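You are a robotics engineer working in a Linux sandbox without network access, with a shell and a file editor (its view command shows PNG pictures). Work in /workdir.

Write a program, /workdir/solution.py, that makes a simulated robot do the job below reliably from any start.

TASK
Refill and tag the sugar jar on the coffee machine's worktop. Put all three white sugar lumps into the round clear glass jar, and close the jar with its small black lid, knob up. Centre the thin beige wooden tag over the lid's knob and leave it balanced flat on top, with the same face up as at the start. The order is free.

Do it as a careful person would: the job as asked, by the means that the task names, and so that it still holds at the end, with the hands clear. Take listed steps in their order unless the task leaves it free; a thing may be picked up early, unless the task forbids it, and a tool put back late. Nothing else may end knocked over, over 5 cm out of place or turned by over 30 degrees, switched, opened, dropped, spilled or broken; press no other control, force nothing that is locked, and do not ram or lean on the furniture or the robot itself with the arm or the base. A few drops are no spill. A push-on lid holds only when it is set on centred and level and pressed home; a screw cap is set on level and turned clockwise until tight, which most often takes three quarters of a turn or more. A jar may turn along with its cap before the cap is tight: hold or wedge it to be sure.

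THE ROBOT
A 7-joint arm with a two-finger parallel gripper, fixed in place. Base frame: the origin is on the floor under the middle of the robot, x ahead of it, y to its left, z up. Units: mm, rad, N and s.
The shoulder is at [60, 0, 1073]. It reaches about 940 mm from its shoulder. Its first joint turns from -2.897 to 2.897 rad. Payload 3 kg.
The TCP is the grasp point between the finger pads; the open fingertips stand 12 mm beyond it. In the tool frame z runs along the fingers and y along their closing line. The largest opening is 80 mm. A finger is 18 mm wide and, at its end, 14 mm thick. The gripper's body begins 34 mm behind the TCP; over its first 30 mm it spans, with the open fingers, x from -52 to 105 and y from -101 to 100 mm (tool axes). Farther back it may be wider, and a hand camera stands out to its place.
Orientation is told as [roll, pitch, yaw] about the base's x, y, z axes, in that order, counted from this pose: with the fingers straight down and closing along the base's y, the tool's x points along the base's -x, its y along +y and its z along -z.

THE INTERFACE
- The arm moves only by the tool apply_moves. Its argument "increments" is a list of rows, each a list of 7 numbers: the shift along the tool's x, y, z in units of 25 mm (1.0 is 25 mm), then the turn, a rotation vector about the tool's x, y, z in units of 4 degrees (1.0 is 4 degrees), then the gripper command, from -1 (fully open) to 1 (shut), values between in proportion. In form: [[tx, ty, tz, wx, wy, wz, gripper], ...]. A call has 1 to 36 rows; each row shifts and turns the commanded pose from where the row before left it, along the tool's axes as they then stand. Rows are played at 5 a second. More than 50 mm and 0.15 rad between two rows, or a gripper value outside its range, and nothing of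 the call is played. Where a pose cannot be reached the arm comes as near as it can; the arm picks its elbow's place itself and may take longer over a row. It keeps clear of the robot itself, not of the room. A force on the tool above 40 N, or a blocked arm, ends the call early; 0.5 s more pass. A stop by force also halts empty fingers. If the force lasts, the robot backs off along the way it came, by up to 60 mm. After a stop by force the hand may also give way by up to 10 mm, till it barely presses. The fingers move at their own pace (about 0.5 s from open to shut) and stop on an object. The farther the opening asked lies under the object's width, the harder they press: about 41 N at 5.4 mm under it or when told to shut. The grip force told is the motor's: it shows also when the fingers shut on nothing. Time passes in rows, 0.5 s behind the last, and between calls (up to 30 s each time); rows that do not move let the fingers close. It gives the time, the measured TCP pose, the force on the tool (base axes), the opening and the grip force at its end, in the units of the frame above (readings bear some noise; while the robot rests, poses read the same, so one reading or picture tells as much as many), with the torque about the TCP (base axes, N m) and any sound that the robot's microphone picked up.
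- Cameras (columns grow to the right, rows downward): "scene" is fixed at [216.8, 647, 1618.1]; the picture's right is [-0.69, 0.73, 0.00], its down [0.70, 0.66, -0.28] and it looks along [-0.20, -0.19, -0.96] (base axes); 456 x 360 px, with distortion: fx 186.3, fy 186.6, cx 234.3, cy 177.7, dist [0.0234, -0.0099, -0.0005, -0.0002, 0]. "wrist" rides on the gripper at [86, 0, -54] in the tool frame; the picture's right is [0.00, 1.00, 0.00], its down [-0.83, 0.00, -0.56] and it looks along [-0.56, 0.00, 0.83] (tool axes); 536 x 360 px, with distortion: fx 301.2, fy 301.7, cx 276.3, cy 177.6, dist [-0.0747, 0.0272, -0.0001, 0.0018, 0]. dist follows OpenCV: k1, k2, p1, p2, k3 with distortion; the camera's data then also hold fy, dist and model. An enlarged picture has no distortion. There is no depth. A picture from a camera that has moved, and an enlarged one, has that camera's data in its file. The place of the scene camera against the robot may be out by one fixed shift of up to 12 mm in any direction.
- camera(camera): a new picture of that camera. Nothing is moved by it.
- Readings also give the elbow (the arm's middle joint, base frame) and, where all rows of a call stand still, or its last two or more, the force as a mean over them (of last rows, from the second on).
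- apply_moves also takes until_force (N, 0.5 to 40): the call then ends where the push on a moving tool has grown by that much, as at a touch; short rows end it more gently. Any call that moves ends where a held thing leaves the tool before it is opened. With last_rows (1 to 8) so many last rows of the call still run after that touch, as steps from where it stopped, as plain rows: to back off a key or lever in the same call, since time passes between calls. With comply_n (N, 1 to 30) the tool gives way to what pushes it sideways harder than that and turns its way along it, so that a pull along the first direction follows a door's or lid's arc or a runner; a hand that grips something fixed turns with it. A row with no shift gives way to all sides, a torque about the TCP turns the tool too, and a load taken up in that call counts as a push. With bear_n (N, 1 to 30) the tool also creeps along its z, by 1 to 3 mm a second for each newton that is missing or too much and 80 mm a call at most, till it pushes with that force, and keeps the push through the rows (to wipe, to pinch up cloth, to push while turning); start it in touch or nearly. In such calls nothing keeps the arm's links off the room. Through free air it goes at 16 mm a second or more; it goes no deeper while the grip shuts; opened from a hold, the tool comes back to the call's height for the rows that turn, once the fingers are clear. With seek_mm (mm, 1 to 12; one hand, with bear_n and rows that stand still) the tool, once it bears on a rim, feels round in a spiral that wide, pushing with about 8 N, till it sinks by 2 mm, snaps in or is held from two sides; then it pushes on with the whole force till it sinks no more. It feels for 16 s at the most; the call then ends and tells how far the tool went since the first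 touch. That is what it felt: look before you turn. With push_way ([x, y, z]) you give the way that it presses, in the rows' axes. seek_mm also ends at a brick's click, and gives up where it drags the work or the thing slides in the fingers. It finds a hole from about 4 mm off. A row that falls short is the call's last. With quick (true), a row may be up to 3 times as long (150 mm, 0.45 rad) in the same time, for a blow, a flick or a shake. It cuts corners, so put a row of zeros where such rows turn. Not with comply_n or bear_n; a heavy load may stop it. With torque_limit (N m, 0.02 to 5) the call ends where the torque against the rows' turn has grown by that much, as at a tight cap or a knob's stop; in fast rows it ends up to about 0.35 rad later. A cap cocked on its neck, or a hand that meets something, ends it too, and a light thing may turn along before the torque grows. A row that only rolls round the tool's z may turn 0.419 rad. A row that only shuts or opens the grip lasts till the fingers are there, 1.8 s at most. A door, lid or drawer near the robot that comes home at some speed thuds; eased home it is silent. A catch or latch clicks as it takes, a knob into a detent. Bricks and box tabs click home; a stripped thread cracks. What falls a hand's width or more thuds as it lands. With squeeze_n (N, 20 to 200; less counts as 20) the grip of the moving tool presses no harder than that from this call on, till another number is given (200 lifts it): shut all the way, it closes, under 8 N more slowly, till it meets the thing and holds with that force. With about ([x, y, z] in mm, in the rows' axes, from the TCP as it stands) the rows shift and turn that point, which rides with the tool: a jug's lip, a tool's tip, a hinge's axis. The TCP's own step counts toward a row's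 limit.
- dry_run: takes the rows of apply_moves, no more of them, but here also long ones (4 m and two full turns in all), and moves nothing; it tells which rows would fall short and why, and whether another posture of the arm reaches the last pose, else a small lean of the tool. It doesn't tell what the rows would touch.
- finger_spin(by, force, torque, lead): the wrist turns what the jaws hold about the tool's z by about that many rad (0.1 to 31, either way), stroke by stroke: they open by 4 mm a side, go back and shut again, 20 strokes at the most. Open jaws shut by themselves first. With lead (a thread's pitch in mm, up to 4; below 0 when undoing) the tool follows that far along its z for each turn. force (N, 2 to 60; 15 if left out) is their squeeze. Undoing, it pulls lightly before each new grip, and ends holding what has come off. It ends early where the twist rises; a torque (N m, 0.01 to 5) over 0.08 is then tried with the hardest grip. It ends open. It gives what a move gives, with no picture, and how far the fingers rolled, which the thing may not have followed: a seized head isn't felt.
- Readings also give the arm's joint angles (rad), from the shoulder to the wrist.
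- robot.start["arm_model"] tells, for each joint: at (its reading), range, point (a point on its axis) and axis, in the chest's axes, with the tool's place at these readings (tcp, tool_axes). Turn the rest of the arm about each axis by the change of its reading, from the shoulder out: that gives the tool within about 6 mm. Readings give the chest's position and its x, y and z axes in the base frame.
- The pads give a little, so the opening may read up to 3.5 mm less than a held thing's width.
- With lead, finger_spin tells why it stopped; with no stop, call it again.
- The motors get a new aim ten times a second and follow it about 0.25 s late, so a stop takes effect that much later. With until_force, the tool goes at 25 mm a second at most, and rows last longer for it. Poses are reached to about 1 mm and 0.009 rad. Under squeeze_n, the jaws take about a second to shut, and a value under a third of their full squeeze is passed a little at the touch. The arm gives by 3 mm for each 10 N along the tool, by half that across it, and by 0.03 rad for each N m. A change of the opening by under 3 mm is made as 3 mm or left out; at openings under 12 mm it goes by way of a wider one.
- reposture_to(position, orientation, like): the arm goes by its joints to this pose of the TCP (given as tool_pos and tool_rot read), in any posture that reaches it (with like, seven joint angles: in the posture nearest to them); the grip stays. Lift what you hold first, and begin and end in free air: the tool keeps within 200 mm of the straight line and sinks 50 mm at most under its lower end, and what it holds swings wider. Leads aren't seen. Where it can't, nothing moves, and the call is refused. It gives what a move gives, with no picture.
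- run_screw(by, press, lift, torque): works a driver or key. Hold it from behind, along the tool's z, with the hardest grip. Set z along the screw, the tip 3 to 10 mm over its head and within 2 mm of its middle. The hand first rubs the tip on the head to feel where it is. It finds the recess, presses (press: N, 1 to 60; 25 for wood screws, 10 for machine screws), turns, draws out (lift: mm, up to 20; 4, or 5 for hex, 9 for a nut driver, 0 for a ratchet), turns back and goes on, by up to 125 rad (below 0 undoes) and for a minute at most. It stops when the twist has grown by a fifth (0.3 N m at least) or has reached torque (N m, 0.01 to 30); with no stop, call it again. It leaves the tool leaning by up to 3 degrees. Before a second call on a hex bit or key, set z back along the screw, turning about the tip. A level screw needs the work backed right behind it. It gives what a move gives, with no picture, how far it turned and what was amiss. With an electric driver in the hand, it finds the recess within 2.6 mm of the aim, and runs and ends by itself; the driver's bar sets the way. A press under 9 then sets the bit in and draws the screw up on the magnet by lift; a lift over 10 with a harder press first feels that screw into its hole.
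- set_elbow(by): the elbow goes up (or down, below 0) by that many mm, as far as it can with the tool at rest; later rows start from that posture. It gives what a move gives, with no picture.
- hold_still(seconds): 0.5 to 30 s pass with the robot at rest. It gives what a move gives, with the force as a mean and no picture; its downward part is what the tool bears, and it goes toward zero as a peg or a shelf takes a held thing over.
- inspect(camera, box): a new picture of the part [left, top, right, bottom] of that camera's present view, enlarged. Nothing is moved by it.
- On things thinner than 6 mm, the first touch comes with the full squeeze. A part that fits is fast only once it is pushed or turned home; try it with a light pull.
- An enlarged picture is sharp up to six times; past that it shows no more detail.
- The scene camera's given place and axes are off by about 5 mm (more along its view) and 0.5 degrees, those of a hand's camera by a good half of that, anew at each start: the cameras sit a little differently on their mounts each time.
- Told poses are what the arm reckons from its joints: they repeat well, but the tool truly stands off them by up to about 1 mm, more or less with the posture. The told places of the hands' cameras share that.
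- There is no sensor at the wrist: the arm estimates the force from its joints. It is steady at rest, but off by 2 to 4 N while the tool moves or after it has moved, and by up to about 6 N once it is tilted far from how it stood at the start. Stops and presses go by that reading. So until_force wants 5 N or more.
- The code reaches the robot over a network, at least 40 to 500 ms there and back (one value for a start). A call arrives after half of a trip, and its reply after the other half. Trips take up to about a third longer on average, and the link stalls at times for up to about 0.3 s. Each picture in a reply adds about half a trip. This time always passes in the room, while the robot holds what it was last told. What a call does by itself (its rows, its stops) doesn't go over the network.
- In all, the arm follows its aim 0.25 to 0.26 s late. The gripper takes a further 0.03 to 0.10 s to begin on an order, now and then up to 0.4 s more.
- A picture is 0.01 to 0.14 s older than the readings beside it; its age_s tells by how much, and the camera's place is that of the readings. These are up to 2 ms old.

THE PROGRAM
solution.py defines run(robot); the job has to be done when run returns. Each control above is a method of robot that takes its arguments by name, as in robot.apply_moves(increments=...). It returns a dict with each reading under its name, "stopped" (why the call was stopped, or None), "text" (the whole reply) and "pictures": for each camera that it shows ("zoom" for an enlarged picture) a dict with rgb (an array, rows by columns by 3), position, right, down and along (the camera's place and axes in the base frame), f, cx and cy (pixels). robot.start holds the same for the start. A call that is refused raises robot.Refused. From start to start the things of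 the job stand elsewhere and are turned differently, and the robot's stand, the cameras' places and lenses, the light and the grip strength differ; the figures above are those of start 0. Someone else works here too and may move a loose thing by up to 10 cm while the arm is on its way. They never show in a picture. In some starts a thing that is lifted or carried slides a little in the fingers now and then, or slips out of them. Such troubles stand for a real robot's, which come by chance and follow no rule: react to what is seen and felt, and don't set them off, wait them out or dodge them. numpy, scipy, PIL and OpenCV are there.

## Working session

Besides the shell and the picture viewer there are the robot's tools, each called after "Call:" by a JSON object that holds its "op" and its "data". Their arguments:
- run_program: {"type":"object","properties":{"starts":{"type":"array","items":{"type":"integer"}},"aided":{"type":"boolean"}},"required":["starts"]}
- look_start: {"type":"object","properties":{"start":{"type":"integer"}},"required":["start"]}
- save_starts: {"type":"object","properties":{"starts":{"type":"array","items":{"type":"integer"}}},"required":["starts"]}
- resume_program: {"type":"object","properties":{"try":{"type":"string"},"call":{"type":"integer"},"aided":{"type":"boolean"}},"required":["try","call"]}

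Start 0 reads:
time_s: 0.0
tool_pos: [63.2, 522.8, 1301.5]
tool_rot: [0.0, 0.0, 0.002]
ft_force: [0.0, 0.0, 0.0]
ft_torque: [0.0, 0.0, 0.0]
gripper_width: 80.0
gripper_force: 0.0
joint angles: [1.311, -0.075, 0.239, 1.56, 0.017, 1.656, 1.55]
elbow: [56.0, 59.0, 1394.1]
chest position: [-0.0, -0.1, 1072.8]
chest axes: [[1.0, 0.0004, 0.0], [-0.0004, 1.0, 0.0], [0.0, 0.0, 1.0]]
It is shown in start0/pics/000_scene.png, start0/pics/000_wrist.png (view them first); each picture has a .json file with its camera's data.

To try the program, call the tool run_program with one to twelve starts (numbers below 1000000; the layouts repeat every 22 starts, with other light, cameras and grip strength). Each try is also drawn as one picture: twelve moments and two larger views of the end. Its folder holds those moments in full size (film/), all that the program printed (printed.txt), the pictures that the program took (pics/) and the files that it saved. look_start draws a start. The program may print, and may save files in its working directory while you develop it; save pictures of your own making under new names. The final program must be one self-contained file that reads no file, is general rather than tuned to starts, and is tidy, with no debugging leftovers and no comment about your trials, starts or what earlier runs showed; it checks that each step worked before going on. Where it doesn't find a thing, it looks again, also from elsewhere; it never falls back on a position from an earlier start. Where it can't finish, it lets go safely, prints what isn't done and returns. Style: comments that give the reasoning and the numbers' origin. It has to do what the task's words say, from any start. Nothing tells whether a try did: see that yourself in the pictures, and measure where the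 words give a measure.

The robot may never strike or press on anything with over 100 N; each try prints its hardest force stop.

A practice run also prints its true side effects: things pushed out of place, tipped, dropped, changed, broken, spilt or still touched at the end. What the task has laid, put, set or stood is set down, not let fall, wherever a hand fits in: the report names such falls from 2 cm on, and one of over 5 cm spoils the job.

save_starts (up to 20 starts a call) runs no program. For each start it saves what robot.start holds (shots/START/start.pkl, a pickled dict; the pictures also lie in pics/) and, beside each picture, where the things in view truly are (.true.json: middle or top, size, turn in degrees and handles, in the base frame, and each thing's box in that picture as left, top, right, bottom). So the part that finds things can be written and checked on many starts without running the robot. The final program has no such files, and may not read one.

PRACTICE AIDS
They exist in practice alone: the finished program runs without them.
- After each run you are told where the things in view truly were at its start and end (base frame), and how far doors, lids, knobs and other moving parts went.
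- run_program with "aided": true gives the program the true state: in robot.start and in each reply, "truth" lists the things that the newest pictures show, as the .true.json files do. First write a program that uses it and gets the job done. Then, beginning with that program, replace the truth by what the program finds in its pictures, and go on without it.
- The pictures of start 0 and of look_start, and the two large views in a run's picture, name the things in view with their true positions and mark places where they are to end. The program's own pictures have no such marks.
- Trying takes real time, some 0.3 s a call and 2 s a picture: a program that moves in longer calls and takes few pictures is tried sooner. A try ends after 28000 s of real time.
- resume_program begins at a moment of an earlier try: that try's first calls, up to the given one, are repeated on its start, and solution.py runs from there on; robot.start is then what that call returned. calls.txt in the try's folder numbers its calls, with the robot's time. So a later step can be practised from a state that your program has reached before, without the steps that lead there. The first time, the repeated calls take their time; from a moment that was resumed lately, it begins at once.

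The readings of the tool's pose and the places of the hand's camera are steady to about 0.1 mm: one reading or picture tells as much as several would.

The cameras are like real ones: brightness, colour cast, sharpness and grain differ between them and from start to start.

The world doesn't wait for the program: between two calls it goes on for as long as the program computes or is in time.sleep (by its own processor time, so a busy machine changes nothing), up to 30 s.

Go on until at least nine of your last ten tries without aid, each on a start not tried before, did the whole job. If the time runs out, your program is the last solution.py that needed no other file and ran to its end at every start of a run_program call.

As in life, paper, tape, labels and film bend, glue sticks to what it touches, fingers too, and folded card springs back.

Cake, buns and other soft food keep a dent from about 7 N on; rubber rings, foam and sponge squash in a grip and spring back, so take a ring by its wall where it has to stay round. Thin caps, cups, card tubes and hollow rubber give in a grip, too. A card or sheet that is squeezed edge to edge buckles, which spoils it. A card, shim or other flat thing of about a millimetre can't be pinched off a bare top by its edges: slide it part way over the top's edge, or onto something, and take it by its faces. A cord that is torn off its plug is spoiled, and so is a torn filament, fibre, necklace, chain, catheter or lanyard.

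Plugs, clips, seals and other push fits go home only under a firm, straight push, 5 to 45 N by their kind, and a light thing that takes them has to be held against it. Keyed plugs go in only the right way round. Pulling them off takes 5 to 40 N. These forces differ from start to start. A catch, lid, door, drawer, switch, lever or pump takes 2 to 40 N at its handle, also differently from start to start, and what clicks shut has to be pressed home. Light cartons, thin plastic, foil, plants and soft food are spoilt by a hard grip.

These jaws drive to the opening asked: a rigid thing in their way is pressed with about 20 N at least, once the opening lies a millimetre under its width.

```bash
cd /workdir; ls -laR . | head -50; cat start0/pics/*.json; nproc; python3 -c "import cv2, scipy, numpy; print(cv2.__version__, scipy.__version__, numpy.__version__)"
```

```text
.:
total 16
drwxr-xr-x  4 agent agent 4096 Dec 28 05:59 .
drwxr-xr-x 22 root  root  4096 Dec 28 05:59 ..
drwxr-xr-x  2 agent agent 4096 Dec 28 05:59 pics
drwxr-xr-x  3 agent agent 4096 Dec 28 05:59 start0

./pics:
total 8
drwxr-xr-x 2 agent agent 4096 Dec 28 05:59 .
drwxr-xr-x 4 agent agent 4096 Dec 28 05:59 ..

./start0:
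total 12
drwxr-xr-x 3 agent agent 4096 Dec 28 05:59 .
drwxr-xr-x 4 agent agent 4096 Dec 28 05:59 ..
drwxr-xr-x 2 agent agent 4096 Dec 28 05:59 pics

./start0/pics:
total 568
drwxr-xr-x 2 agent agent   4096 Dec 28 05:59 .
drwxr-xr-x 3 agent agent   4096 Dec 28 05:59 ..
-rw-r--r-- 1 agent agent    273 Jan  1  1970 000_scene.json
-rw-r--r-- 1 agent agent 267513 Jan  1  1970 000_scene.png
-rw-r--r-- 1 agent agent    272 Jan  1  1970 000_wrist.json
-rw-r--r-- 1 agent agent 290830 Jan  1  1970 000_wrist.png
{"position": [216.8, 647.0, 1618.1], "right": [-0.6856, 0.728, 0.0], "down": [0.6986, 0.658, -0.281], "along": [-0.2046, -0.1927, -0.9597], "f": 186.3, "cx": 234.3, "cy": 177.7, "fy": 186.6, "dist": [0.0234, -0.0099, -0.0005, -0.0002, 0], "model": "radial", "age_s": 0.074}{"position": [-23.6, 523.1, 1355.8], "right": [-0.0023, 1.0, -0.0003], "down": [0.8262, 0.002, 0.5633], "along": [0.5633, 0.0011, -0.8262], "f": 301.2, "cx": 276.3, "cy": 177.6, "fy": 301.7, "dist": [-0.0747, 0.0272, -0.0001, 0.0018, 0], "model": "radial", "age_s": 0.046}2
4.12.0 1.16.1 2.3.5
```

View /workdir/start0/pics/000_scene.png

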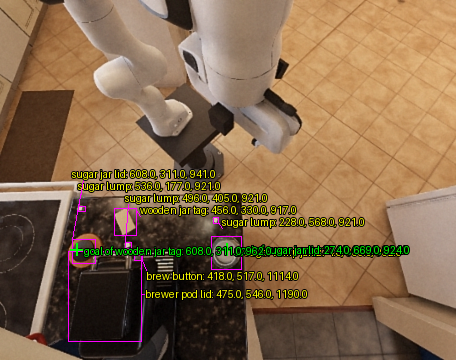

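View /workdir/start0/pics/000_wrist.png

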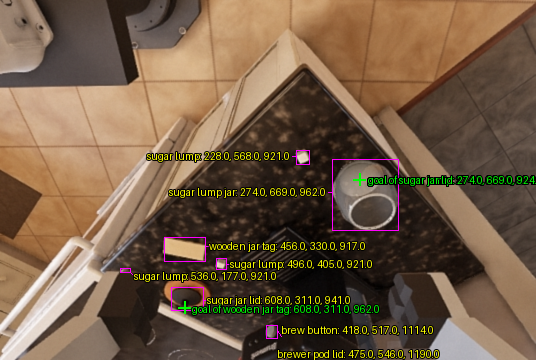

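Call:
{"op": "save_starts", "data": {"starts": [0,1,2,3,4,5,6,7,8,9,10,11,12,13,14,15,16,17,18,19]}}

```text
shots/0: start.pkl, pics/000_scene.true.json, pics/000_wrist.true.json
shots/1: start.pkl, pics/000_scene.true.json, pics/000_wrist.true.json
shots/2: start.pkl, pics/000_scene.true.json, pics/000_wrist.true.json
shots/3: start.pkl, pics/000_scene.true.json, pics/000_wrist.true.json
shots/4: start.pkl, pics/000_scene.true.json, pics/000_wrist.true.json
shots/5: start.pkl, pics/000_scene.true.json, pics/000_wrist.true.json
shots/6: start.pkl, pics/000_scene.true.json, pics/000_wrist.true.json
shots/7: start.pkl, pics/000_scene.true.json, pics/000_wrist.true.json
shots/8: start.pkl, pics/000_scene.true.json, pics/000_wrist.true.json
shots/9: start.pkl, pics/000_scene.true.json, pics/000_wrist.true.json
shots/10: start.pkl, pics/000_scene.true.json, pics/000_wrist.true.json
shots/11: start.pkl, pics/000_scene.true.json, pics/000_wrist.true.json
shots/12: start.pkl, pics/000_scene.true.json, pics/000_wrist.true.json
shots/13: start.pkl, pics/000_scene.true.json, pics/000_wrist.true.json
shots/14: start.pkl, pics/000_scene.true.json, pics/000_wrist.true.json
shots/15: start.pkl, pics/000_scene.true.json, pics/000_wrist.true.json
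shots/16: start.pkl, pics/000_scene.true.json, pics/000_wrist.true.json
shots/17: start.pkl, pics/000_scene.true.json, pics/000_wrist.true.json
shots/18: start.pkl, pics/000_scene.true.json, pics/000_wrist.true.json
shots/19: start.pkl, pics/000_scene.true.json, pics/000_wrist.true.json
```

Call:
{"op": "look_start", "data": {"start": 1}}

```text
time_s: 0.0
tool_pos: [199.8, 395.3, 1261.3]
tool_rot: [0.002, 0.0, 0.002]
ft_force: [0.0, 0.0, 0.0]
ft_torque: [0.0, 0.0, 0.0]
gripper_width: 79.9
gripper_force: 0.1
joint angles: [1.175, -0.426, 0.044, 2.019, 0.019, 1.545, 1.211]
elbow: [35.0, -50.1, 1395.1]
chest position: [-0.1, 0.1, 1073.0]
chest axes: [[1.0, 0.0, 0.0], [0.0, 1.0, 0.0], [0.0, 0.0, 1.0]]
pictures: runs/002_start1/pics/000_scene.png, runs/002_start1/pics/000_wrist.png
```

```bash
cd /workdir; ls -R shots/0 runs; cat shots/0/pics/000_scene.true.json; echo; cat shots/0/pics/000_wrist.true.json; python3 -c "
import pickle
d=pickle.load(open('shots/0/start.pkl','rb'))
for k,v in d.items():
    if k=='pictures':
        for c,p in v.items():
            print(c,{a:(b if a!='rgb' else b.shape) for a,b in p.items()})
    else: print(k,repr(v))
"
```

```text
runs:
002_start1

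runs/002_start1:
pics

runs/002_start1/pics:
000_scene.json
000_scene.png
000_wrist.json
000_wrist.png

shots/0:
pics
start.pkl

shots/0/pics:
000_scene.json
000_scene.png
000_scene.true.json
000_wrist.json
000_wrist.png
000_wrist.true.json
{"time_s": 0.0, "things": [{"name": "sugar lump", "centre": [228.0, 568.0, 921.0], "size": [16.0, 16.0, 12.0], "yaw": 118.0, "tilt": 0, "foot_top_z": [915.0, 927.0], "box": [213, 217, 218, 223]}, {"name": "sugar lump jar", "centre": [274.0, 669.0, 962.0], "size": [100.0, 100.0, 95.0], "yaw": -162.0, "tilt": 0, "foot_top_z": [915.0, 1010.0], "box": [211, 236, 241, 269]}, {"name": "sugar lump", "centre": [496.0, 405.0, 921.0], "size": [16.0, 16.0, 12.0], "yaw": -25.0, "tilt": 0, "foot_top_z": [915.0, 927.0], "box": [125, 242, 131, 248]}, {"name": "sugar lump", "centre": [536.0, 177.0, 921.0], "size": [16.0, 16.0, 12.0], "yaw": -48.0, "tilt": 0, "foot_top_z": [915.0, 927.0], "box": [78, 206, 85, 211]}, {"name": "sugar jar lid", "centre": [608.0, 311.0, 941.0], "size": [74.0, 74.0, 36.0], "yaw": -45.0, "tilt": 0, "foot_top_z": [923.0, 959.0], "box": [72, 239, 95, 263]}, {"name": "wooden jar tag", "centre": [456.0, 330.0, 917.0], "size": [85.0, 48.0, 4.0], "yaw": -105.0, "tilt": 0, "foot_top_z": [915.0, 919.0], "box": [114, 208, 136, 235]}, {"name": "brew button", "centre": [418.0, 517.0, 1114.0], "handles": [[416.0, 515.0, 1114.0]], "moves": "slides", "axis": [0.71, 0.71, 0.0], "now": -0.0, "shut_open": [0.0, 3.0], "box": [134, 255, 142, 260]}, {"name": "brewer pod lid", "centre": [475.0, 546.0, 1190.0], "handles": [[422.0, 493.0, 1186.0]], "moves": "turns", "axis": [-0.71, 0.71, 0.0], "pivot": [522.0, 593.0, 1194.0], "now": -0.0, "shut_open": [0.0, 85.0], "box": [68, 251, 141, 341]}]}
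{"time_s": 0.0, "things": [{"name": "sugar lump", "centre": [228.0, 568.0, 921.0], "size": [16.0, 16.0, 12.0], "yaw": 118.0, "tilt": 0, "foot_top_z": [915.0, 927.0], "box": [296, 150, 309, 164]}, {"name": "sugar lump jar", "centre": [274.0, 669.0, 962.0], "size": [100.0, 100.0, 95.0], "yaw": -162.0, "tilt": 0, "foot_top_z": [915.0, 1010.0], "box": [332, 159, 398, 230]}, {"name": "sugar lump", "centre": [496.0, 405.0, 921.0], "size": [16.0, 16.0, 12.0], "yaw": -25.0, "tilt": 0, "foot_top_z": [915.0, 927.0], "box": [216, 258, 226, 269]}, {"name": "sugar lump", "centre": [536.0, 177.0, 921.0], "size": [16.0, 16.0, 12.0], "yaw": -48.0, "tilt": 0, "foot_top_z": [915.0, 927.0], "box": [120, 268, 130, 272]}, {"name": "sugar jar lid", "centre": [608.0, 311.0, 941.0], "size": [74.0, 74.0, 36.0], "yaw": -45.0, "tilt": 0, "foot_top_z": [923.0, 959.0], "box": [171, 287, 203, 310]}, {"name": "wooden jar tag", "centre": [456.0, 330.0, 917.0], "size": [85.0, 48.0, 4.0], "yaw": -105.0, "tilt": 0, "foot_top_z": [915.0, 919.0], "box": [164, 237, 205, 261]}, {"name": "brew button", "centre": [418.0, 517.0, 1114.0], "handles": [[416.0, 515.0, 1114.0]], "moves": "slides", "axis": [0.71, 0.71, 0.0], "now": -0.0, "shut_open": [0.0, 3.0], "box": [266, 325, 277, 338]}, {"name": "brewer pod lid", "centre": [475.0, 546.0, 1190.0], "handles": [[422.0, 493.0, 1186.0]], "moves": "turns", "axis": [-0.71, 0.71, 0.0], "pivot": [522.0, 593.0, 1194.0], "now": -0.0, "shut_open": [0.0, 85.0], "box": [277, 360, 310, 368]}]}stopped None
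text 'time_s: 0.0\ntool_pos: [63.2, 522.8, 1301.5]\ntool_rot: [0.0, 0.0, 0.002]\nft_force: [0.0, 0.0, 0.0]\nft_torque: [0.0, 0.0, 0.0]\ngripper_width: 80.0\ngripper_force: 0.0\njoint angles: [1.311, -0.075, 0.239, 1.56, 0.017, 1.656, 1.55]\nelbow: [56.0, 59.0, 1394.1]\nchest position: [-0.0, -0.1, 1072.8]\nchest axes: [[1.0, 0.0004, 0.0], [-0.0004, 1.0, 0.0], [0.0, 0.0, 1.0]]'
time_s 0.0
tool_pos [63.2, 522.8, 1301.5]
tool_rot [0.0, 0.0, 0.002]
ft_force [0.0, 0.0, 0.0]
ft_torque [0.0, 0.0, 0.0]
gripper_width 80.0
gripper_force 0.0
joint angles [1.311, -0.075, 0.239, 1.56, 0.017, 1.656, 1.55]
elbow [56.0, 59.0, 1394.1]
chest position [-0.0, -0.1, 1072.8]
chest axes [[1.0, 0.0004, 0.0], [-0.0004, 1.0, 0.0], [0.0, 0.0, 1.0]]
scene {'position': array([ 216.8,  647. , 1618.1]), 'right': array([-0.6856,  0.728 ,  0.    ]), 'down': array([ 0.6986,  0.658 , -0.281 ]), 'along': array([-0.2046, -0.1927, -0.9597]), 'f': 186.3, 'cx': 234.3, 'cy': 177.7, 'fy': 186.6, 'dist': array([ 0.0234, -0.0099, -0.0005, -0.0002,  0.    ]), 'model': 'radial', 'age_s': 0.074, 'rgb': (360, 456, 3)}
wrist {'position': array([ -23.6,  523.1, 1355.8]), 'right': array([-2.3e-03,  1.0e+00, -3.0e-04]), 'down': array([0.8262, 0.002 , 0.5633]), 'along': array([ 0.5633,  0.0011, -0.8262]), 'f': 301.2, 'cx': 276.3, 'cy': 177.6, 'fy': 301.7, 'dist': array([-0.0747,  0.0272, -0.0001,  0.0018,  0.    ]), 'model': 'radial', 'age_s': 0.046, 'rgb': (360, 536, 3)}
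arm_model {'at': [1.31144, -0.07522, 0.23859, 1.55998, 0.0178, 1.65544, 1.54968], 'range': [[-2.86234, 2.86234], [-1.72788, 1.72788], [-2.86234, 2.86234], [0.10472, 3.03687], [-2.86234, 2.86234], [-0.57596, 3.12414], [-3.64774, 2.07694]], 'point': [[60.0, 0.0, 0.0], [60.0, 0.0, 0.0], [53.9, -23.0, 315.1], [55.6, 59.3, 321.1], [61.6, 435.0, 435.5], [61.6, 435.0, 435.5], [63.4, 522.9, 328.5]], 'axis': [[0.0, 0.0, 1.0], [-0.9665, 0.2565, 0.0], [-0.0193, -0.0727, 0.9972], [-0.9996, 0.0215, -0.0178], [0.02, 0.9963, 0.0839], [-0.9998, 0.02, 0.0], [0.0, -0.0007, -1.0]], 'slides': [False, False, False, False, False, False, False], 'tcp': [63.4, 522.8, 228.5], 'tool_axes': [[-1.0, -0.0011, 0.0], [-0.0011, 1.0, -0.0007], [0.0, -0.0007, -1.0]]}
```

View /workdir/runs/002_start1/pics/000_scene.png

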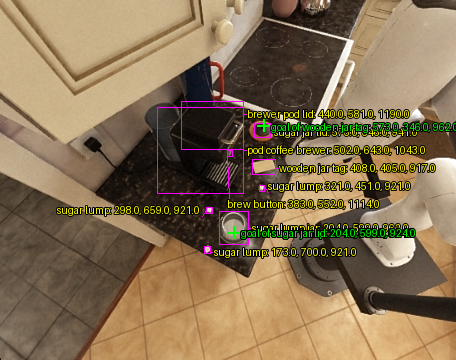

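View /workdir/runs/002_start1/pics/000_wrist.png

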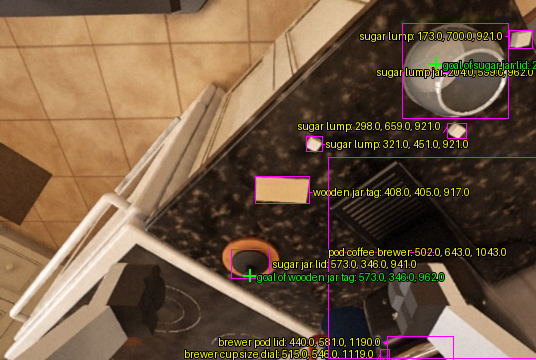

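```bash
cd /workdir; cat > tab.py <<'E'
import json,pickle,sys,numpy as np
for s in map(int,sys.argv[1:]):
    d=pickle.load(open(f'shots/{s}/start.pkl','rb'))
    T={}
    for c in('scene','wrist'):
        for t in json.load(open(f'shots/{s}/pics/000_{c}.true.json'))['things']:
            T[(t['name'],tuple(t['centre']))]=t
    p=d['pictures']['scene'];w=d['pictures']['wrist']
    print('==',s,d['tool_pos'],d['tool_rot'],'cam',p['position'],p['along'],p['f'],p['rgb'].shape,w['f'],w['rgb'].shape, 'sh',d['chest position'],d['arm_model']['point'][0])
    for k,t in sorted(T.items()):
        if 'size' in t: print('   ',t['name'],t['centre'],t['size'],t['yaw'],t['tilt'],t['foot_top_z'])
E
python3 tab.py $(seq 0 19)
python3 -c "
import cv2,numpy as np
for c in ('scene','wrist'):
  for k in range(2):
    ims=[cv2.imread(f'shots/{s}/pics/000_{c}.png') for s in range(k*10,k*10+10)]
    ims=[cv2.resize(i,(500,360)) for i in ims]+[np.zeros((360,500,3),np.uint8)]*2
    cv2.imwrite(f'pics/sheet_{c}{k}.png',np.vstack([np.hstack(ims[r*4:r*4+4]) for r in range(3)]))
"
```

```text
== 0 [63.2, 522.8, 1301.5] [0.0, 0.0, 0.002] cam [ 216.8  647.  1618.1] [-0.2046 -0.1927 -0.9597] 186.3 (360, 456, 3) 301.2 (360, 536, 3) sh [-0.0, -0.1, 1072.8] [60.0, 0.0, 0.0]
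    sugar jar lid [608.0, 311.0, 941.0] [74.0, 74.0, 36.0] -45.0 0 [923.0, 959.0]
    sugar lump [228.0, 568.0, 921.0] [16.0, 16.0, 12.0] 118.0 0 [915.0, 927.0]
    sugar lump [496.0, 405.0, 921.0] [16.0, 16.0, 12.0] -25.0 0 [915.0, 927.0]
    sugar lump [536.0, 177.0, 921.0] [16.0, 16.0, 12.0] -48.0 0 [915.0, 927.0]
    sugar lump jar [274.0, 669.0, 962.0] [100.0, 100.0, 95.0] -162.0 0 [915.0, 1010.0]
    wooden jar tag [456.0, 330.0, 917.0] [85.0, 48.0, 4.0] -105.0 0 [915.0, 919.0]
== 1 [199.8, 395.3, 1261.3] [0.002, 0.0, 0.002] cam [  56.8  647.8 1619.1] [ 0.4353 -0.1442 -0.8886] 203.9 (360, 456, 3) 301.2 (360, 536, 3) sh [-0.1, 0.1, 1073.0] [60.0, 0.0, 0.0]
    pod coffee brewer [502.0, 643.0, 1043.0] [136.0, 320.0, 257.0] -45.0 0 [915.0, 1172.0]
    sugar jar lid [573.0, 346.0, 941.0] [74.0, 74.0, 36.0] -45.0 0 [923.0, 959.0]
    sugar lump [173.0, 700.0, 921.0] [16.0, 16.0, 12.0] -77.0 0 [915.0, 927.0]
    sugar lump [298.0, 659.0, 921.0] [16.0, 16.0, 12.0] 64.0 0 [915.0, 927.0]
    sugar lump [321.0, 451.0, 921.0] [16.0, 16.0, 12.0] -120.0 0 [915.0, 927.0]
    sugar lump jar [204.0, 599.0, 962.0] [100.0, 100.0, 95.0] -176.0 0 [915.0, 1010.0]
    wooden jar tag [408.0, 405.0, 917.0] [85.0, 48.0, 4.0] 86.0 0 [915.0, 919.0]
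== 2 [468.2, 297.2, 1274.3] [0.0, 0.0, 0.0] cam [ 225.6  486.7 1467.2] [ 0.3639 -0.8555 -0.3683] 181.1 (360, 456, 3) 301.2 (360, 536, 3) sh [0.1, -0.2, 1073.0] [60.0, 0.0, 0.0]
    sugar jar lid [650.0, -260.0, 941.0] [74.0, 74.0, 36.0] -90.0 0 [923.0, 959.0]
    sugar lump [548.0, -21.0, 921.0] [16.0, 16.0, 12.0] 45.0 0 [915.0, 927.0]
    sugar lump [597.0, 5.0, 921.0] [16.0, 16.0, 12.0] -9.0 0 [915.0, 927.0]
    sugar lump [763.0, -150.0, 921.0] [16.0, 16.0, 12.0] 70.0 0 [915.0, 927.0]
    sugar lump jar [575.0, 201.0, 962.0] [100.0, 100.0, 95.0] 4.0 0 [915.0, 1010.0]
    wooden jar tag [500.0, -149.0, 917.0] [85.0, 48.0, 4.0] -82.0 0 [915.0, 919.0]
== 3 [384.7, 336.1, 1269.1] [0.004, 0.004, 0.002] cam [  61.2  650.7 1622.2] [ 0.7198  0.0438 -0.6928] 183.3 (360, 456, 3) 301.2 (360, 536, 3) sh [0.3, 0.2, 1073.0] [60.0, 0.0, 0.0]
    pod coffee brewer [608.0, 608.0, 1043.0] [136.0, 320.0, 257.0] -45.0 0 [915.0, 1172.0]
    sugar jar lid [679.0, 311.0, 941.0] [74.0, 74.0, 36.0] -45.0 0 [923.0, 959.0]
    sugar lump [404.0, 672.0, 921.0] [16.0, 16.0, 12.0] -46.0 0 [915.0, 927.0]
    sugar lump [460.0, 289.0, 921.0] [16.0, 16.0, 12.0] 74.0 0 [915.0, 927.0]
    sugar lump [479.0, 334.0, 921.0] [16.0, 16.0, 12.0] 117.0 0 [915.0, 927.0]
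    sugar lump jar [347.0, 507.0, 962.0] [100.0, 100.0, 95.0] 57.0 0 [915.0, 1010.0]
    wooden jar tag [547.0, 244.0, 917.0] [85.0, 48.0, 4.0] -180.0 0 [915.0, 919.0]
== 4 [342.0, 315.6, 1235.6] [0.0, -0.002, -0.002] cam [  48.1 -635.4 1627.8] [-0.1186  0.9358 -0.3319] 201.9 (360, 456, 3) 301.2 (360, 536, 3) sh [-0.0, -0.0, 1072.8] [60.0, 0.0, 0.0]
    sugar jar lid [679.0, 382.0, 941.0] [74.0, 74.0, 36.0] -45.0 0 [923.0, 959.0]
    sugar lump [426.0, 651.0, 921.0] [16.0, 16.0, 12.0] 39.0 0 [915.0, 927.0]
    sugar lump [487.0, 424.0, 921.0] [16.0, 16.0, 12.0] -154.0 0 [915.0, 927.0]
    sugar lump [583.0, 496.0, 921.0] [16.0, 16.0, 12.0] -12.0 0 [915.0, 927.0]
    sugar lump jar [269.0, 595.0, 962.0] [100.0, 100.0, 95.0] -173.0 0 [915.0, 1010.0]
    wooden jar tag [593.0, 322.0, 917.0] [85.0, 48.0, 4.0] -28.0 0 [915.0, 919.0]
== 5 [267.7, 351.1, 1312.2] [0.002, -0.002, 0.0] cam [ 399.7  497.4 1617.7] [-0.0181 -0.171  -0.9851] 235.0 (360, 456, 3) 301.2 (360, 536, 3) sh [0.1, 0.0, 1073.0] [60.0, 0.0, 0.0]
    sugar jar lid [679.0, 382.0, 941.0] [74.0, 74.0, 36.0] -45.0 0 [923.0, 959.0]
    sugar lump [423.0, 626.0, 921.0] [16.0, 16.0, 12.0] 18.0 0 [915.0, 927.0]
    sugar lump [480.0, 377.0, 921.0] [16.0, 16.0, 12.0] 99.0 0 [915.0, 927.0]
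    sugar lump [538.0, 368.0, 921.0] [16.0, 16.0, 12.0] -172.0 0 [915.0, 927.0]
    sugar lump jar [270.0, 618.0, 962.0] [100.0, 100.0, 95.0] -43.0 0 [915.0, 1010.0]
    wooden jar tag [573.0, 446.0, 917.0] [85.0, 48.0, 4.0] -46.0 0 [915.0, 919.0]
== 6 [410.7, 167.8, 1253.8] [0.0, 0.0, 0.002] cam [  62.8 -493.1 1627.5] [ 0.8244  0.4417 -0.354 ] 211.2 (360, 456, 3) 301.2 (360, 536, 3) sh [-0.0, -0.1, 1072.9] [60.0, 0.0, 0.0]
    pod coffee brewer [785.0, 361.0, 1043.0] [136.0, 320.0, 257.0] -45.0 0 [915.0, 1172.0]
    sugar jar lid [856.0, 64.0, 941.0] [74.0, 74.0, 36.0] -45.0 0 [923.0, 959.0]
    sugar lump [360.0, 315.0, 921.0] [16.0, 16.0, 12.0] -40.0 0 [915.0, 927.0]
    sugar lump [519.0, 252.0, 921.0] [16.0, 16.0, 12.0] -81.0 0 [915.0, 927.0]
    sugar lump [681.0, 385.0, 921.0] [16.0, 16.0, 12.0] -135.0 0 [915.0, 927.0]
    sugar lump jar [621.0, 441.0, 962.0] [100.0, 100.0, 95.0] 27.0 0 [915.0, 1010.0]
    wooden jar tag [687.0, 141.0, 917.0] [85.0, 48.0, 4.0] -21.0 0 [915.0, 919.0]
== 7 [353.4, 166.0, 1222.2] [0.0, -0.002, 0.0] cam [  57.5 -640.5 1623.2] [ 0.4863  0.6084 -0.6272] 235.1 (360, 456, 3) 301.2 (360, 536, 3) sh [0.0, 0.1, 1073.1] [60.0, 0.0, 0.0]
    sugar jar lid [643.0, 417.0, 941.0] [74.0, 74.0, 36.0] -45.0 0 [923.0, 959.0]
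    sugar lump [434.0, 532.0, 921.0] [16.0, 16.0, 12.0] 94.0 0 [915.0, 927.0]
    sugar lump [531.0, 510.0, 921.0] [16.0, 16.0, 12.0] 86.0 0 [915.0, 927.0]
    sugar lump jar [263.0, 675.0, 962.0] [100.0, 100.0, 95.0] 24.0 0 [915.0, 1010.0]
    wooden jar tag [497.0, 332.0, 917.0] [85.0, 48.0, 4.0] -64.0 0 [915.0, 919.0]
== 8 [-54.4, 386.7, 1200.7] [0.0, 0.0, 0.002] cam [ 399.7 -484.9 1469.3] [-0.0168  0.9717 -0.2357] 241.1 (360, 456, 3) 301.2 (360, 536, 3) sh [0.1, -0.1, 1073.0] [60.0, 0.0, 0.0]
    sugar jar lid [502.0, 347.0, 941.0] [74.0, 74.0, 36.0] -45.0 0 [923.0, 959.0]
    sugar lump [113.0, 501.0, 921.0] [16.0, 16.0, 12.0] 37.0 0 [915.0, 927.0]
    sugar lump [148.0, 519.0, 921.0] [16.0, 16.0, 12.0] 179.0 0 [915.0, 927.0]
    sugar lump [524.0, 471.0, 921.0] [16.0, 16.0, 12.0] 112.0 0 [915.0, 927.0]
    sugar lump jar [231.0, 663.0, 962.0] [100.0, 100.0, 95.0] 30.0 0 [915.0, 1010.0]
    wooden jar tag [351.0, 381.0, 917.0] [85.0, 48.0, 4.0] -150.0 0 [915.0, 919.0]
== 9 [437.2, 213.2, 1312.5] [0.0, 0.002, 0.0] cam [ 215.7 -635.1 1472.1] [-0.2808  0.9578 -0.0608] 193.4 (360, 456, 3) 301.2 (360, 536, 3) sh [0.1, 0.0, 1073.1] [60.0, 0.0, 0.0]
    sugar jar lid [679.0, 382.0, 941.0] [74.0, 74.0, 36.0] -45.0 0 [923.0, 959.0]
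    sugar lump [388.0, 446.0, 921.0] [16.0, 16.0, 12.0] -21.0 0 [915.0, 927.0]
    sugar lump [418.0, 407.0, 921.0] [16.0, 16.0, 12.0] -74.0 0 [915.0, 927.0]
    sugar lump [610.0, 477.0, 921.0] [16.0, 16.0, 12.0] -177.0 0 [915.0, 927.0]
    sugar lump jar [332.0, 750.0, 962.0] [100.0, 100.0, 95.0] -150.0 0 [915.0, 1010.0]
    wooden jar tag [565.0, 337.0, 917.0] [85.0, 48.0, 4.0] 103.0 0 [915.0, 919.0]
== 10 [464.8, 138.9, 1291.5] [0.0, 0.0, 0.0] cam [  58.7  642.2 1462.8] [ 0.5572 -0.5038 -0.6601] 181.5 (360, 456, 3) 301.2 (360, 536, 3) sh [-0.2, 0.1, 1073.0] [60.0, 0.0, 0.0]
    sugar jar lid [679.0, 382.0, 941.0] [74.0, 74.0, 36.0] -45.0 0 [923.0, 959.0]
    sugar lump [373.0, 758.0, 921.0] [16.0, 16.0, 12.0] 82.0 0 [915.0, 927.0]
    sugar lump [405.0, 552.0, 921.0] [16.0, 16.0, 12.0] -29.0 0 [915.0, 927.0]
    sugar lump [437.0, 450.0, 921.0] [16.0, 16.0, 12.0] 68.0 0 [915.0, 927.0]
    sugar lump jar [303.0, 622.0, 962.0] [100.0, 100.0, 95.0] 174.0 0 [915.0, 1010.0]
    wooden jar tag [540.0, 316.0, 917.0] [85.0, 48.0, 4.0] 125.0 0 [915.0, 919.0]
== 11 [311.1, 419.4, 1227.6] [-0.002, 0.002, 0.002] cam [  52.9 -638.7 1622.7] [ 0.1889  0.7247 -0.6626] 227.5 (360, 456, 3) 301.2 (360, 536, 3) sh [0.2, -0.0, 1073.1] [60.0, 0.0, 0.0]
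    pod coffee brewer [573.0, 643.0, 1043.0] [136.0, 320.0, 257.0] -45.0 0 [915.0, 1172.0]
    sugar jar lid [643.0, 346.0, 941.0] [74.0, 74.0, 36.0] -45.0 0 [923.0, 959.0]
    sugar lump [231.0, 526.0, 921.0] [16.0, 16.0, 12.0] 33.0 0 [915.0, 927.0]
    sugar lump [419.0, 670.0, 921.0] [16.0, 16.0, 12.0] -136.0 0 [915.0, 927.0]
    sugar lump jar [360.0, 448.0, 962.0] [100.0, 100.0, 95.0] 97.0 0 [915.0, 1010.0]
    wooden jar tag [513.0, 295.0, 917.0] [85.0, 48.0, 4.0] -92.0 0 [915.0, 919.0]
== 12 [521.5, 25.8, 1249.0] [0.0, 0.0, 0.0] cam [ 218.6  641.1 1620.2] [-0.0868 -0.5675 -0.8188] 178.7 (360, 456, 3) 301.2 (360, 536, 3) sh [-0.0, 0.1, 1073.0] [60.0, 0.0, 0.0]
    sugar jar lid [643.0, 346.0, 941.0] [74.0, 74.0, 36.0] -45.0 0 [923.0, 959.0]
    sugar lump [351.0, 623.0, 921.0] [16.0, 16.0, 12.0] -31.0 0 [915.0, 927.0]
    sugar lump [409.0, 647.0, 921.0] [16.0, 16.0, 12.0] -13.0 0 [915.0, 927.0]
    sugar lump [426.0, 335.0, 921.0] [16.0, 16.0, 12.0] -37.0 0 [915.0, 927.0]
    sugar lump jar [212.0, 578.0, 962.0] [100.0, 100.0, 95.0] -58.0 0 [915.0, 1010.0]
    wooden jar tag [546.0, 417.0, 917.0] [85.0, 48.0, 4.0] -174.0 0 [915.0, 919.0]
== 13 [143.4, 432.9, 1317.0] [0.002, 0.0, -0.001] cam [ 394.2 -636.5 1467.7] [-0.3674  0.8648 -0.3423] 225.3 (360, 456, 3) 301.2 (360, 536, 3) sh [-0.0, -0.1, 1073.0] [60.0, 0.0, 0.0]
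    sugar jar lid [608.0, 382.0, 941.0] [74.0, 74.0, 36.0] -45.0 0 [923.0, 959.0]
    sugar lump [356.0, 769.0, 921.0] [16.0, 16.0, 12.0] 123.0 0 [915.0, 927.0]
    sugar lump [424.0, 462.0, 921.0] [16.0, 16.0, 12.0] -131.0 0 [915.0, 927.0]
    sugar lump [608.0, 512.0, 921.0] [16.0, 16.0, 12.0] -148.0 0 [915.0, 927.0]
    sugar lump jar [260.0, 618.0, 962.0] [100.0, 100.0, 95.0] 110.0 0 [915.0, 1010.0]
    wooden jar tag [427.0, 345.0, 917.0] [85.0, 48.0, 4.0] 117.0 0 [915.0, 919.0]
== 14 [400.2, 345.4, 1327.5] [0.0, 0.0, 0.0] cam [ 224.9  501.3 1618.3] [ 0.3158  0.0794 -0.9455] 195.0 (360, 456, 3) 301.2 (360, 536, 3) sh [-0.1, 0.0, 1073.0] [60.0, 0.0, 0.0]
    cork coaster [573.0, 346.0, 919.0] [110.0, 110.0, 8.0] -45.0 0 [915.0, 923.0]
    pod coffee brewer [502.0, 643.0, 1043.0] [136.0, 320.0, 257.0] -45.0 0 [915.0, 1172.0]
    sugar jar lid [573.0, 346.0, 941.0] [74.0, 74.0, 36.0] -45.0 0 [923.0, 959.0]
    sugar lump [183.0, 541.0, 921.0] [16.0, 16.0, 12.0] 99.0 0 [915.0, 927.0]
    sugar lump [247.0, 430.0, 921.0] [16.0, 16.0, 12.0] 173.0 0 [915.0, 927.0]
    sugar lump [489.0, 258.0, 921.0] [16.0, 16.0, 12.0] 141.0 0 [915.0, 927.0]
    sugar lump jar [131.0, 616.0, 962.0] [100.0, 100.0, 95.0] 21.0 0 [915.0, 1010.0]
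    wooden jar tag [421.0, 374.0, 917.0] [85.0, 48.0, 4.0] 164.0 0 [915.0, 919.0]
== 15 [256.5, 367.6, 1317.1] [0.002, 0.0, -0.002] cam [ 218.3 -487.7 1623.7] [-0.1146  0.793  -0.5984] 194.8 (360, 456, 3) 301.2 (360, 536, 3) sh [-0.1, 0.0, 1073.0] [60.0, 0.0, 0.0]
    sugar jar lid [679.0, 382.0, 941.0] [74.0, 74.0, 36.0] -45.0 0 [923.0, 959.0]
    sugar lump [427.0, 597.0, 921.0] [16.0, 16.0, 12.0] 139.0 0 [915.0, 927.0]
    sugar lump [586.0, 421.0, 921.0] [16.0, 16.0, 12.0] -175.0 0 [915.0, 927.0]
    sugar lump [591.0, 298.0, 921.0] [16.0, 16.0, 12.0] -73.0 0 [915.0, 927.0]
    sugar lump jar [374.0, 695.0, 962.0] [100.0, 100.0, 95.0] 105.0 0 [915.0, 1010.0]
    wooden jar tag [502.0, 378.0, 917.0] [85.0, 48.0, 4.0] -139.0 0 [915.0, 919.0]
== 16 [227.9, 441.0, 1260.9] [0.0, 0.0, 0.0] cam [  59.3 -640.9 1624.6] [ 0.601   0.5888 -0.5404] 203.5 (360, 456, 3) 301.2 (360, 536, 3) sh [0.1, -0.1, 1073.0] [60.0, 0.0, 0.0]
    sugar jar lid [714.0, 346.0, 941.0] [74.0, 74.0, 36.0] -45.0 0 [923.0, 959.0]
    sugar lump [344.0, 475.0, 921.0] [16.0, 16.0, 12.0] -86.0 0 [915.0, 927.0]
    sugar lump [519.0, 307.0, 921.0] [16.0, 16.0, 12.0] -45.0 0 [915.0, 927.0]
    sugar lump [639.0, 240.0, 921.0] [16.0, 16.0, 12.0] -168.0 0 [915.0, 927.0]
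    sugar lump jar [334.0, 664.0, 962.0] [100.0, 100.0, 95.0] -12.0 0 [915.0, 1010.0]
    wooden jar tag [578.0, 285.0, 917.0] [85.0, 48.0, 4.0] -145.0 0 [915.0, 919.0]
== 17 [300.5, 418.7, 1264.4] [0.0, 0.0, 0.0] cam [ 395.2 -639.5 1622.6] [-0.3086  0.6771 -0.668 ] 202.4 (360, 456, 3) 301.2 (360, 536, 3) sh [0.0, -0.2, 1073.1] [60.0, 0.0, 0.0]
    pod coffee brewer [573.0, 643.0, 1043.0] [136.0, 320.0, 257.0] -45.0 0 [915.0, 1172.0]
    sugar jar lid [643.0, 346.0, 941.0] [74.0, 74.0, 36.0] -45.0 0 [923.0, 959.0]
    sugar lump [380.0, 689.0, 921.0] [16.0, 16.0, 12.0] 156.0 0 [915.0, 927.0]
    sugar lump [400.0, 455.0, 921.0] [16.0, 16.0, 12.0] -47.0 0 [915.0, 927.0]
    sugar lump [445.0, 323.0, 921.0] [16.0, 16.0, 12.0] -151.0 0 [915.0, 927.0]
    sugar lump jar [219.0, 619.0, 962.0] [100.0, 100.0, 95.0] 64.0 0 [915.0, 1010.0]
    wooden jar tag [546.0, 407.0, 917.0] [85.0, 48.0, 4.0] -144.0 0 [915.0, 919.0]
== 18 [26.8, 396.3, 1228.2] [0.0, -0.002, 0.0] cam [ 400.1 -485.6 1467.2] [ 0.0091  0.9286 -0.371 ] 199.9 (360, 456, 3) 301.2 (360, 536, 3) sh [0.1, -0.0, 1073.0] [60.0, 0.0, 0.0]
    sugar jar lid [643.0, 347.0, 941.0] [74.0, 74.0, 36.0] -45.0 0 [923.0, 959.0]
    sugar lump [313.0, 469.0, 921.0] [16.0, 16.0, 12.0] 36.0 0 [915.0, 927.0]
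    sugar lump [409.0, 344.0, 921.0] [16.0, 16.0, 12.0] 119.0 0 [915.0, 927.0]
    sugar lump [440.0, 328.0, 921.0] [16.0, 16.0, 12.0] 104.0 0 [915.0, 927.0]
    sugar lump jar [267.0, 611.0, 962.0] [100.0, 100.0, 95.0] 98.0 0 [915.0, 1010.0]
    wooden jar tag [417.0, 430.0, 917.0] [85.0, 48.0, 4.0] -48.0 0 [915.0, 919.0]
== 19 [8.3, 431.4, 1230.3] [0.0, 0.0, 0.0] cam [ 398.7 -486.1 1626.2] [-0.0805  0.8959 -0.4369] 219.4 (360, 456, 3) 301.2 (360, 536, 3) sh [-0.0, -0.2, 1073.0] [60.0, 0.0, 0.0]
    sugar jar lid [643.0, 347.0, 941.0] [74.0, 74.0, 36.0] -45.0 0 [923.0, 959.0]
    sugar lump [298.0, 482.0, 921.0] [16.0, 16.0, 12.0] -49.0 0 [915.0, 927.0]
    sugar lump [389.0, 422.0, 921.0] [16.0, 16.0, 12.0] -136.0 0 [915.0, 927.0]
    sugar lump [396.0, 497.0, 921.0] [16.0, 16.0, 12.0] -33.0 0 [915.0, 927.0]
    sugar lump jar [321.0, 708.0, 962.0] [100.0, 100.0, 95.0] -93.0 0 [915.0, 1010.0]
    wooden jar tag [485.0, 389.0, 917.0] [85.0, 48.0, 4.0] -7.0 0 [915.0, 919.0]
```

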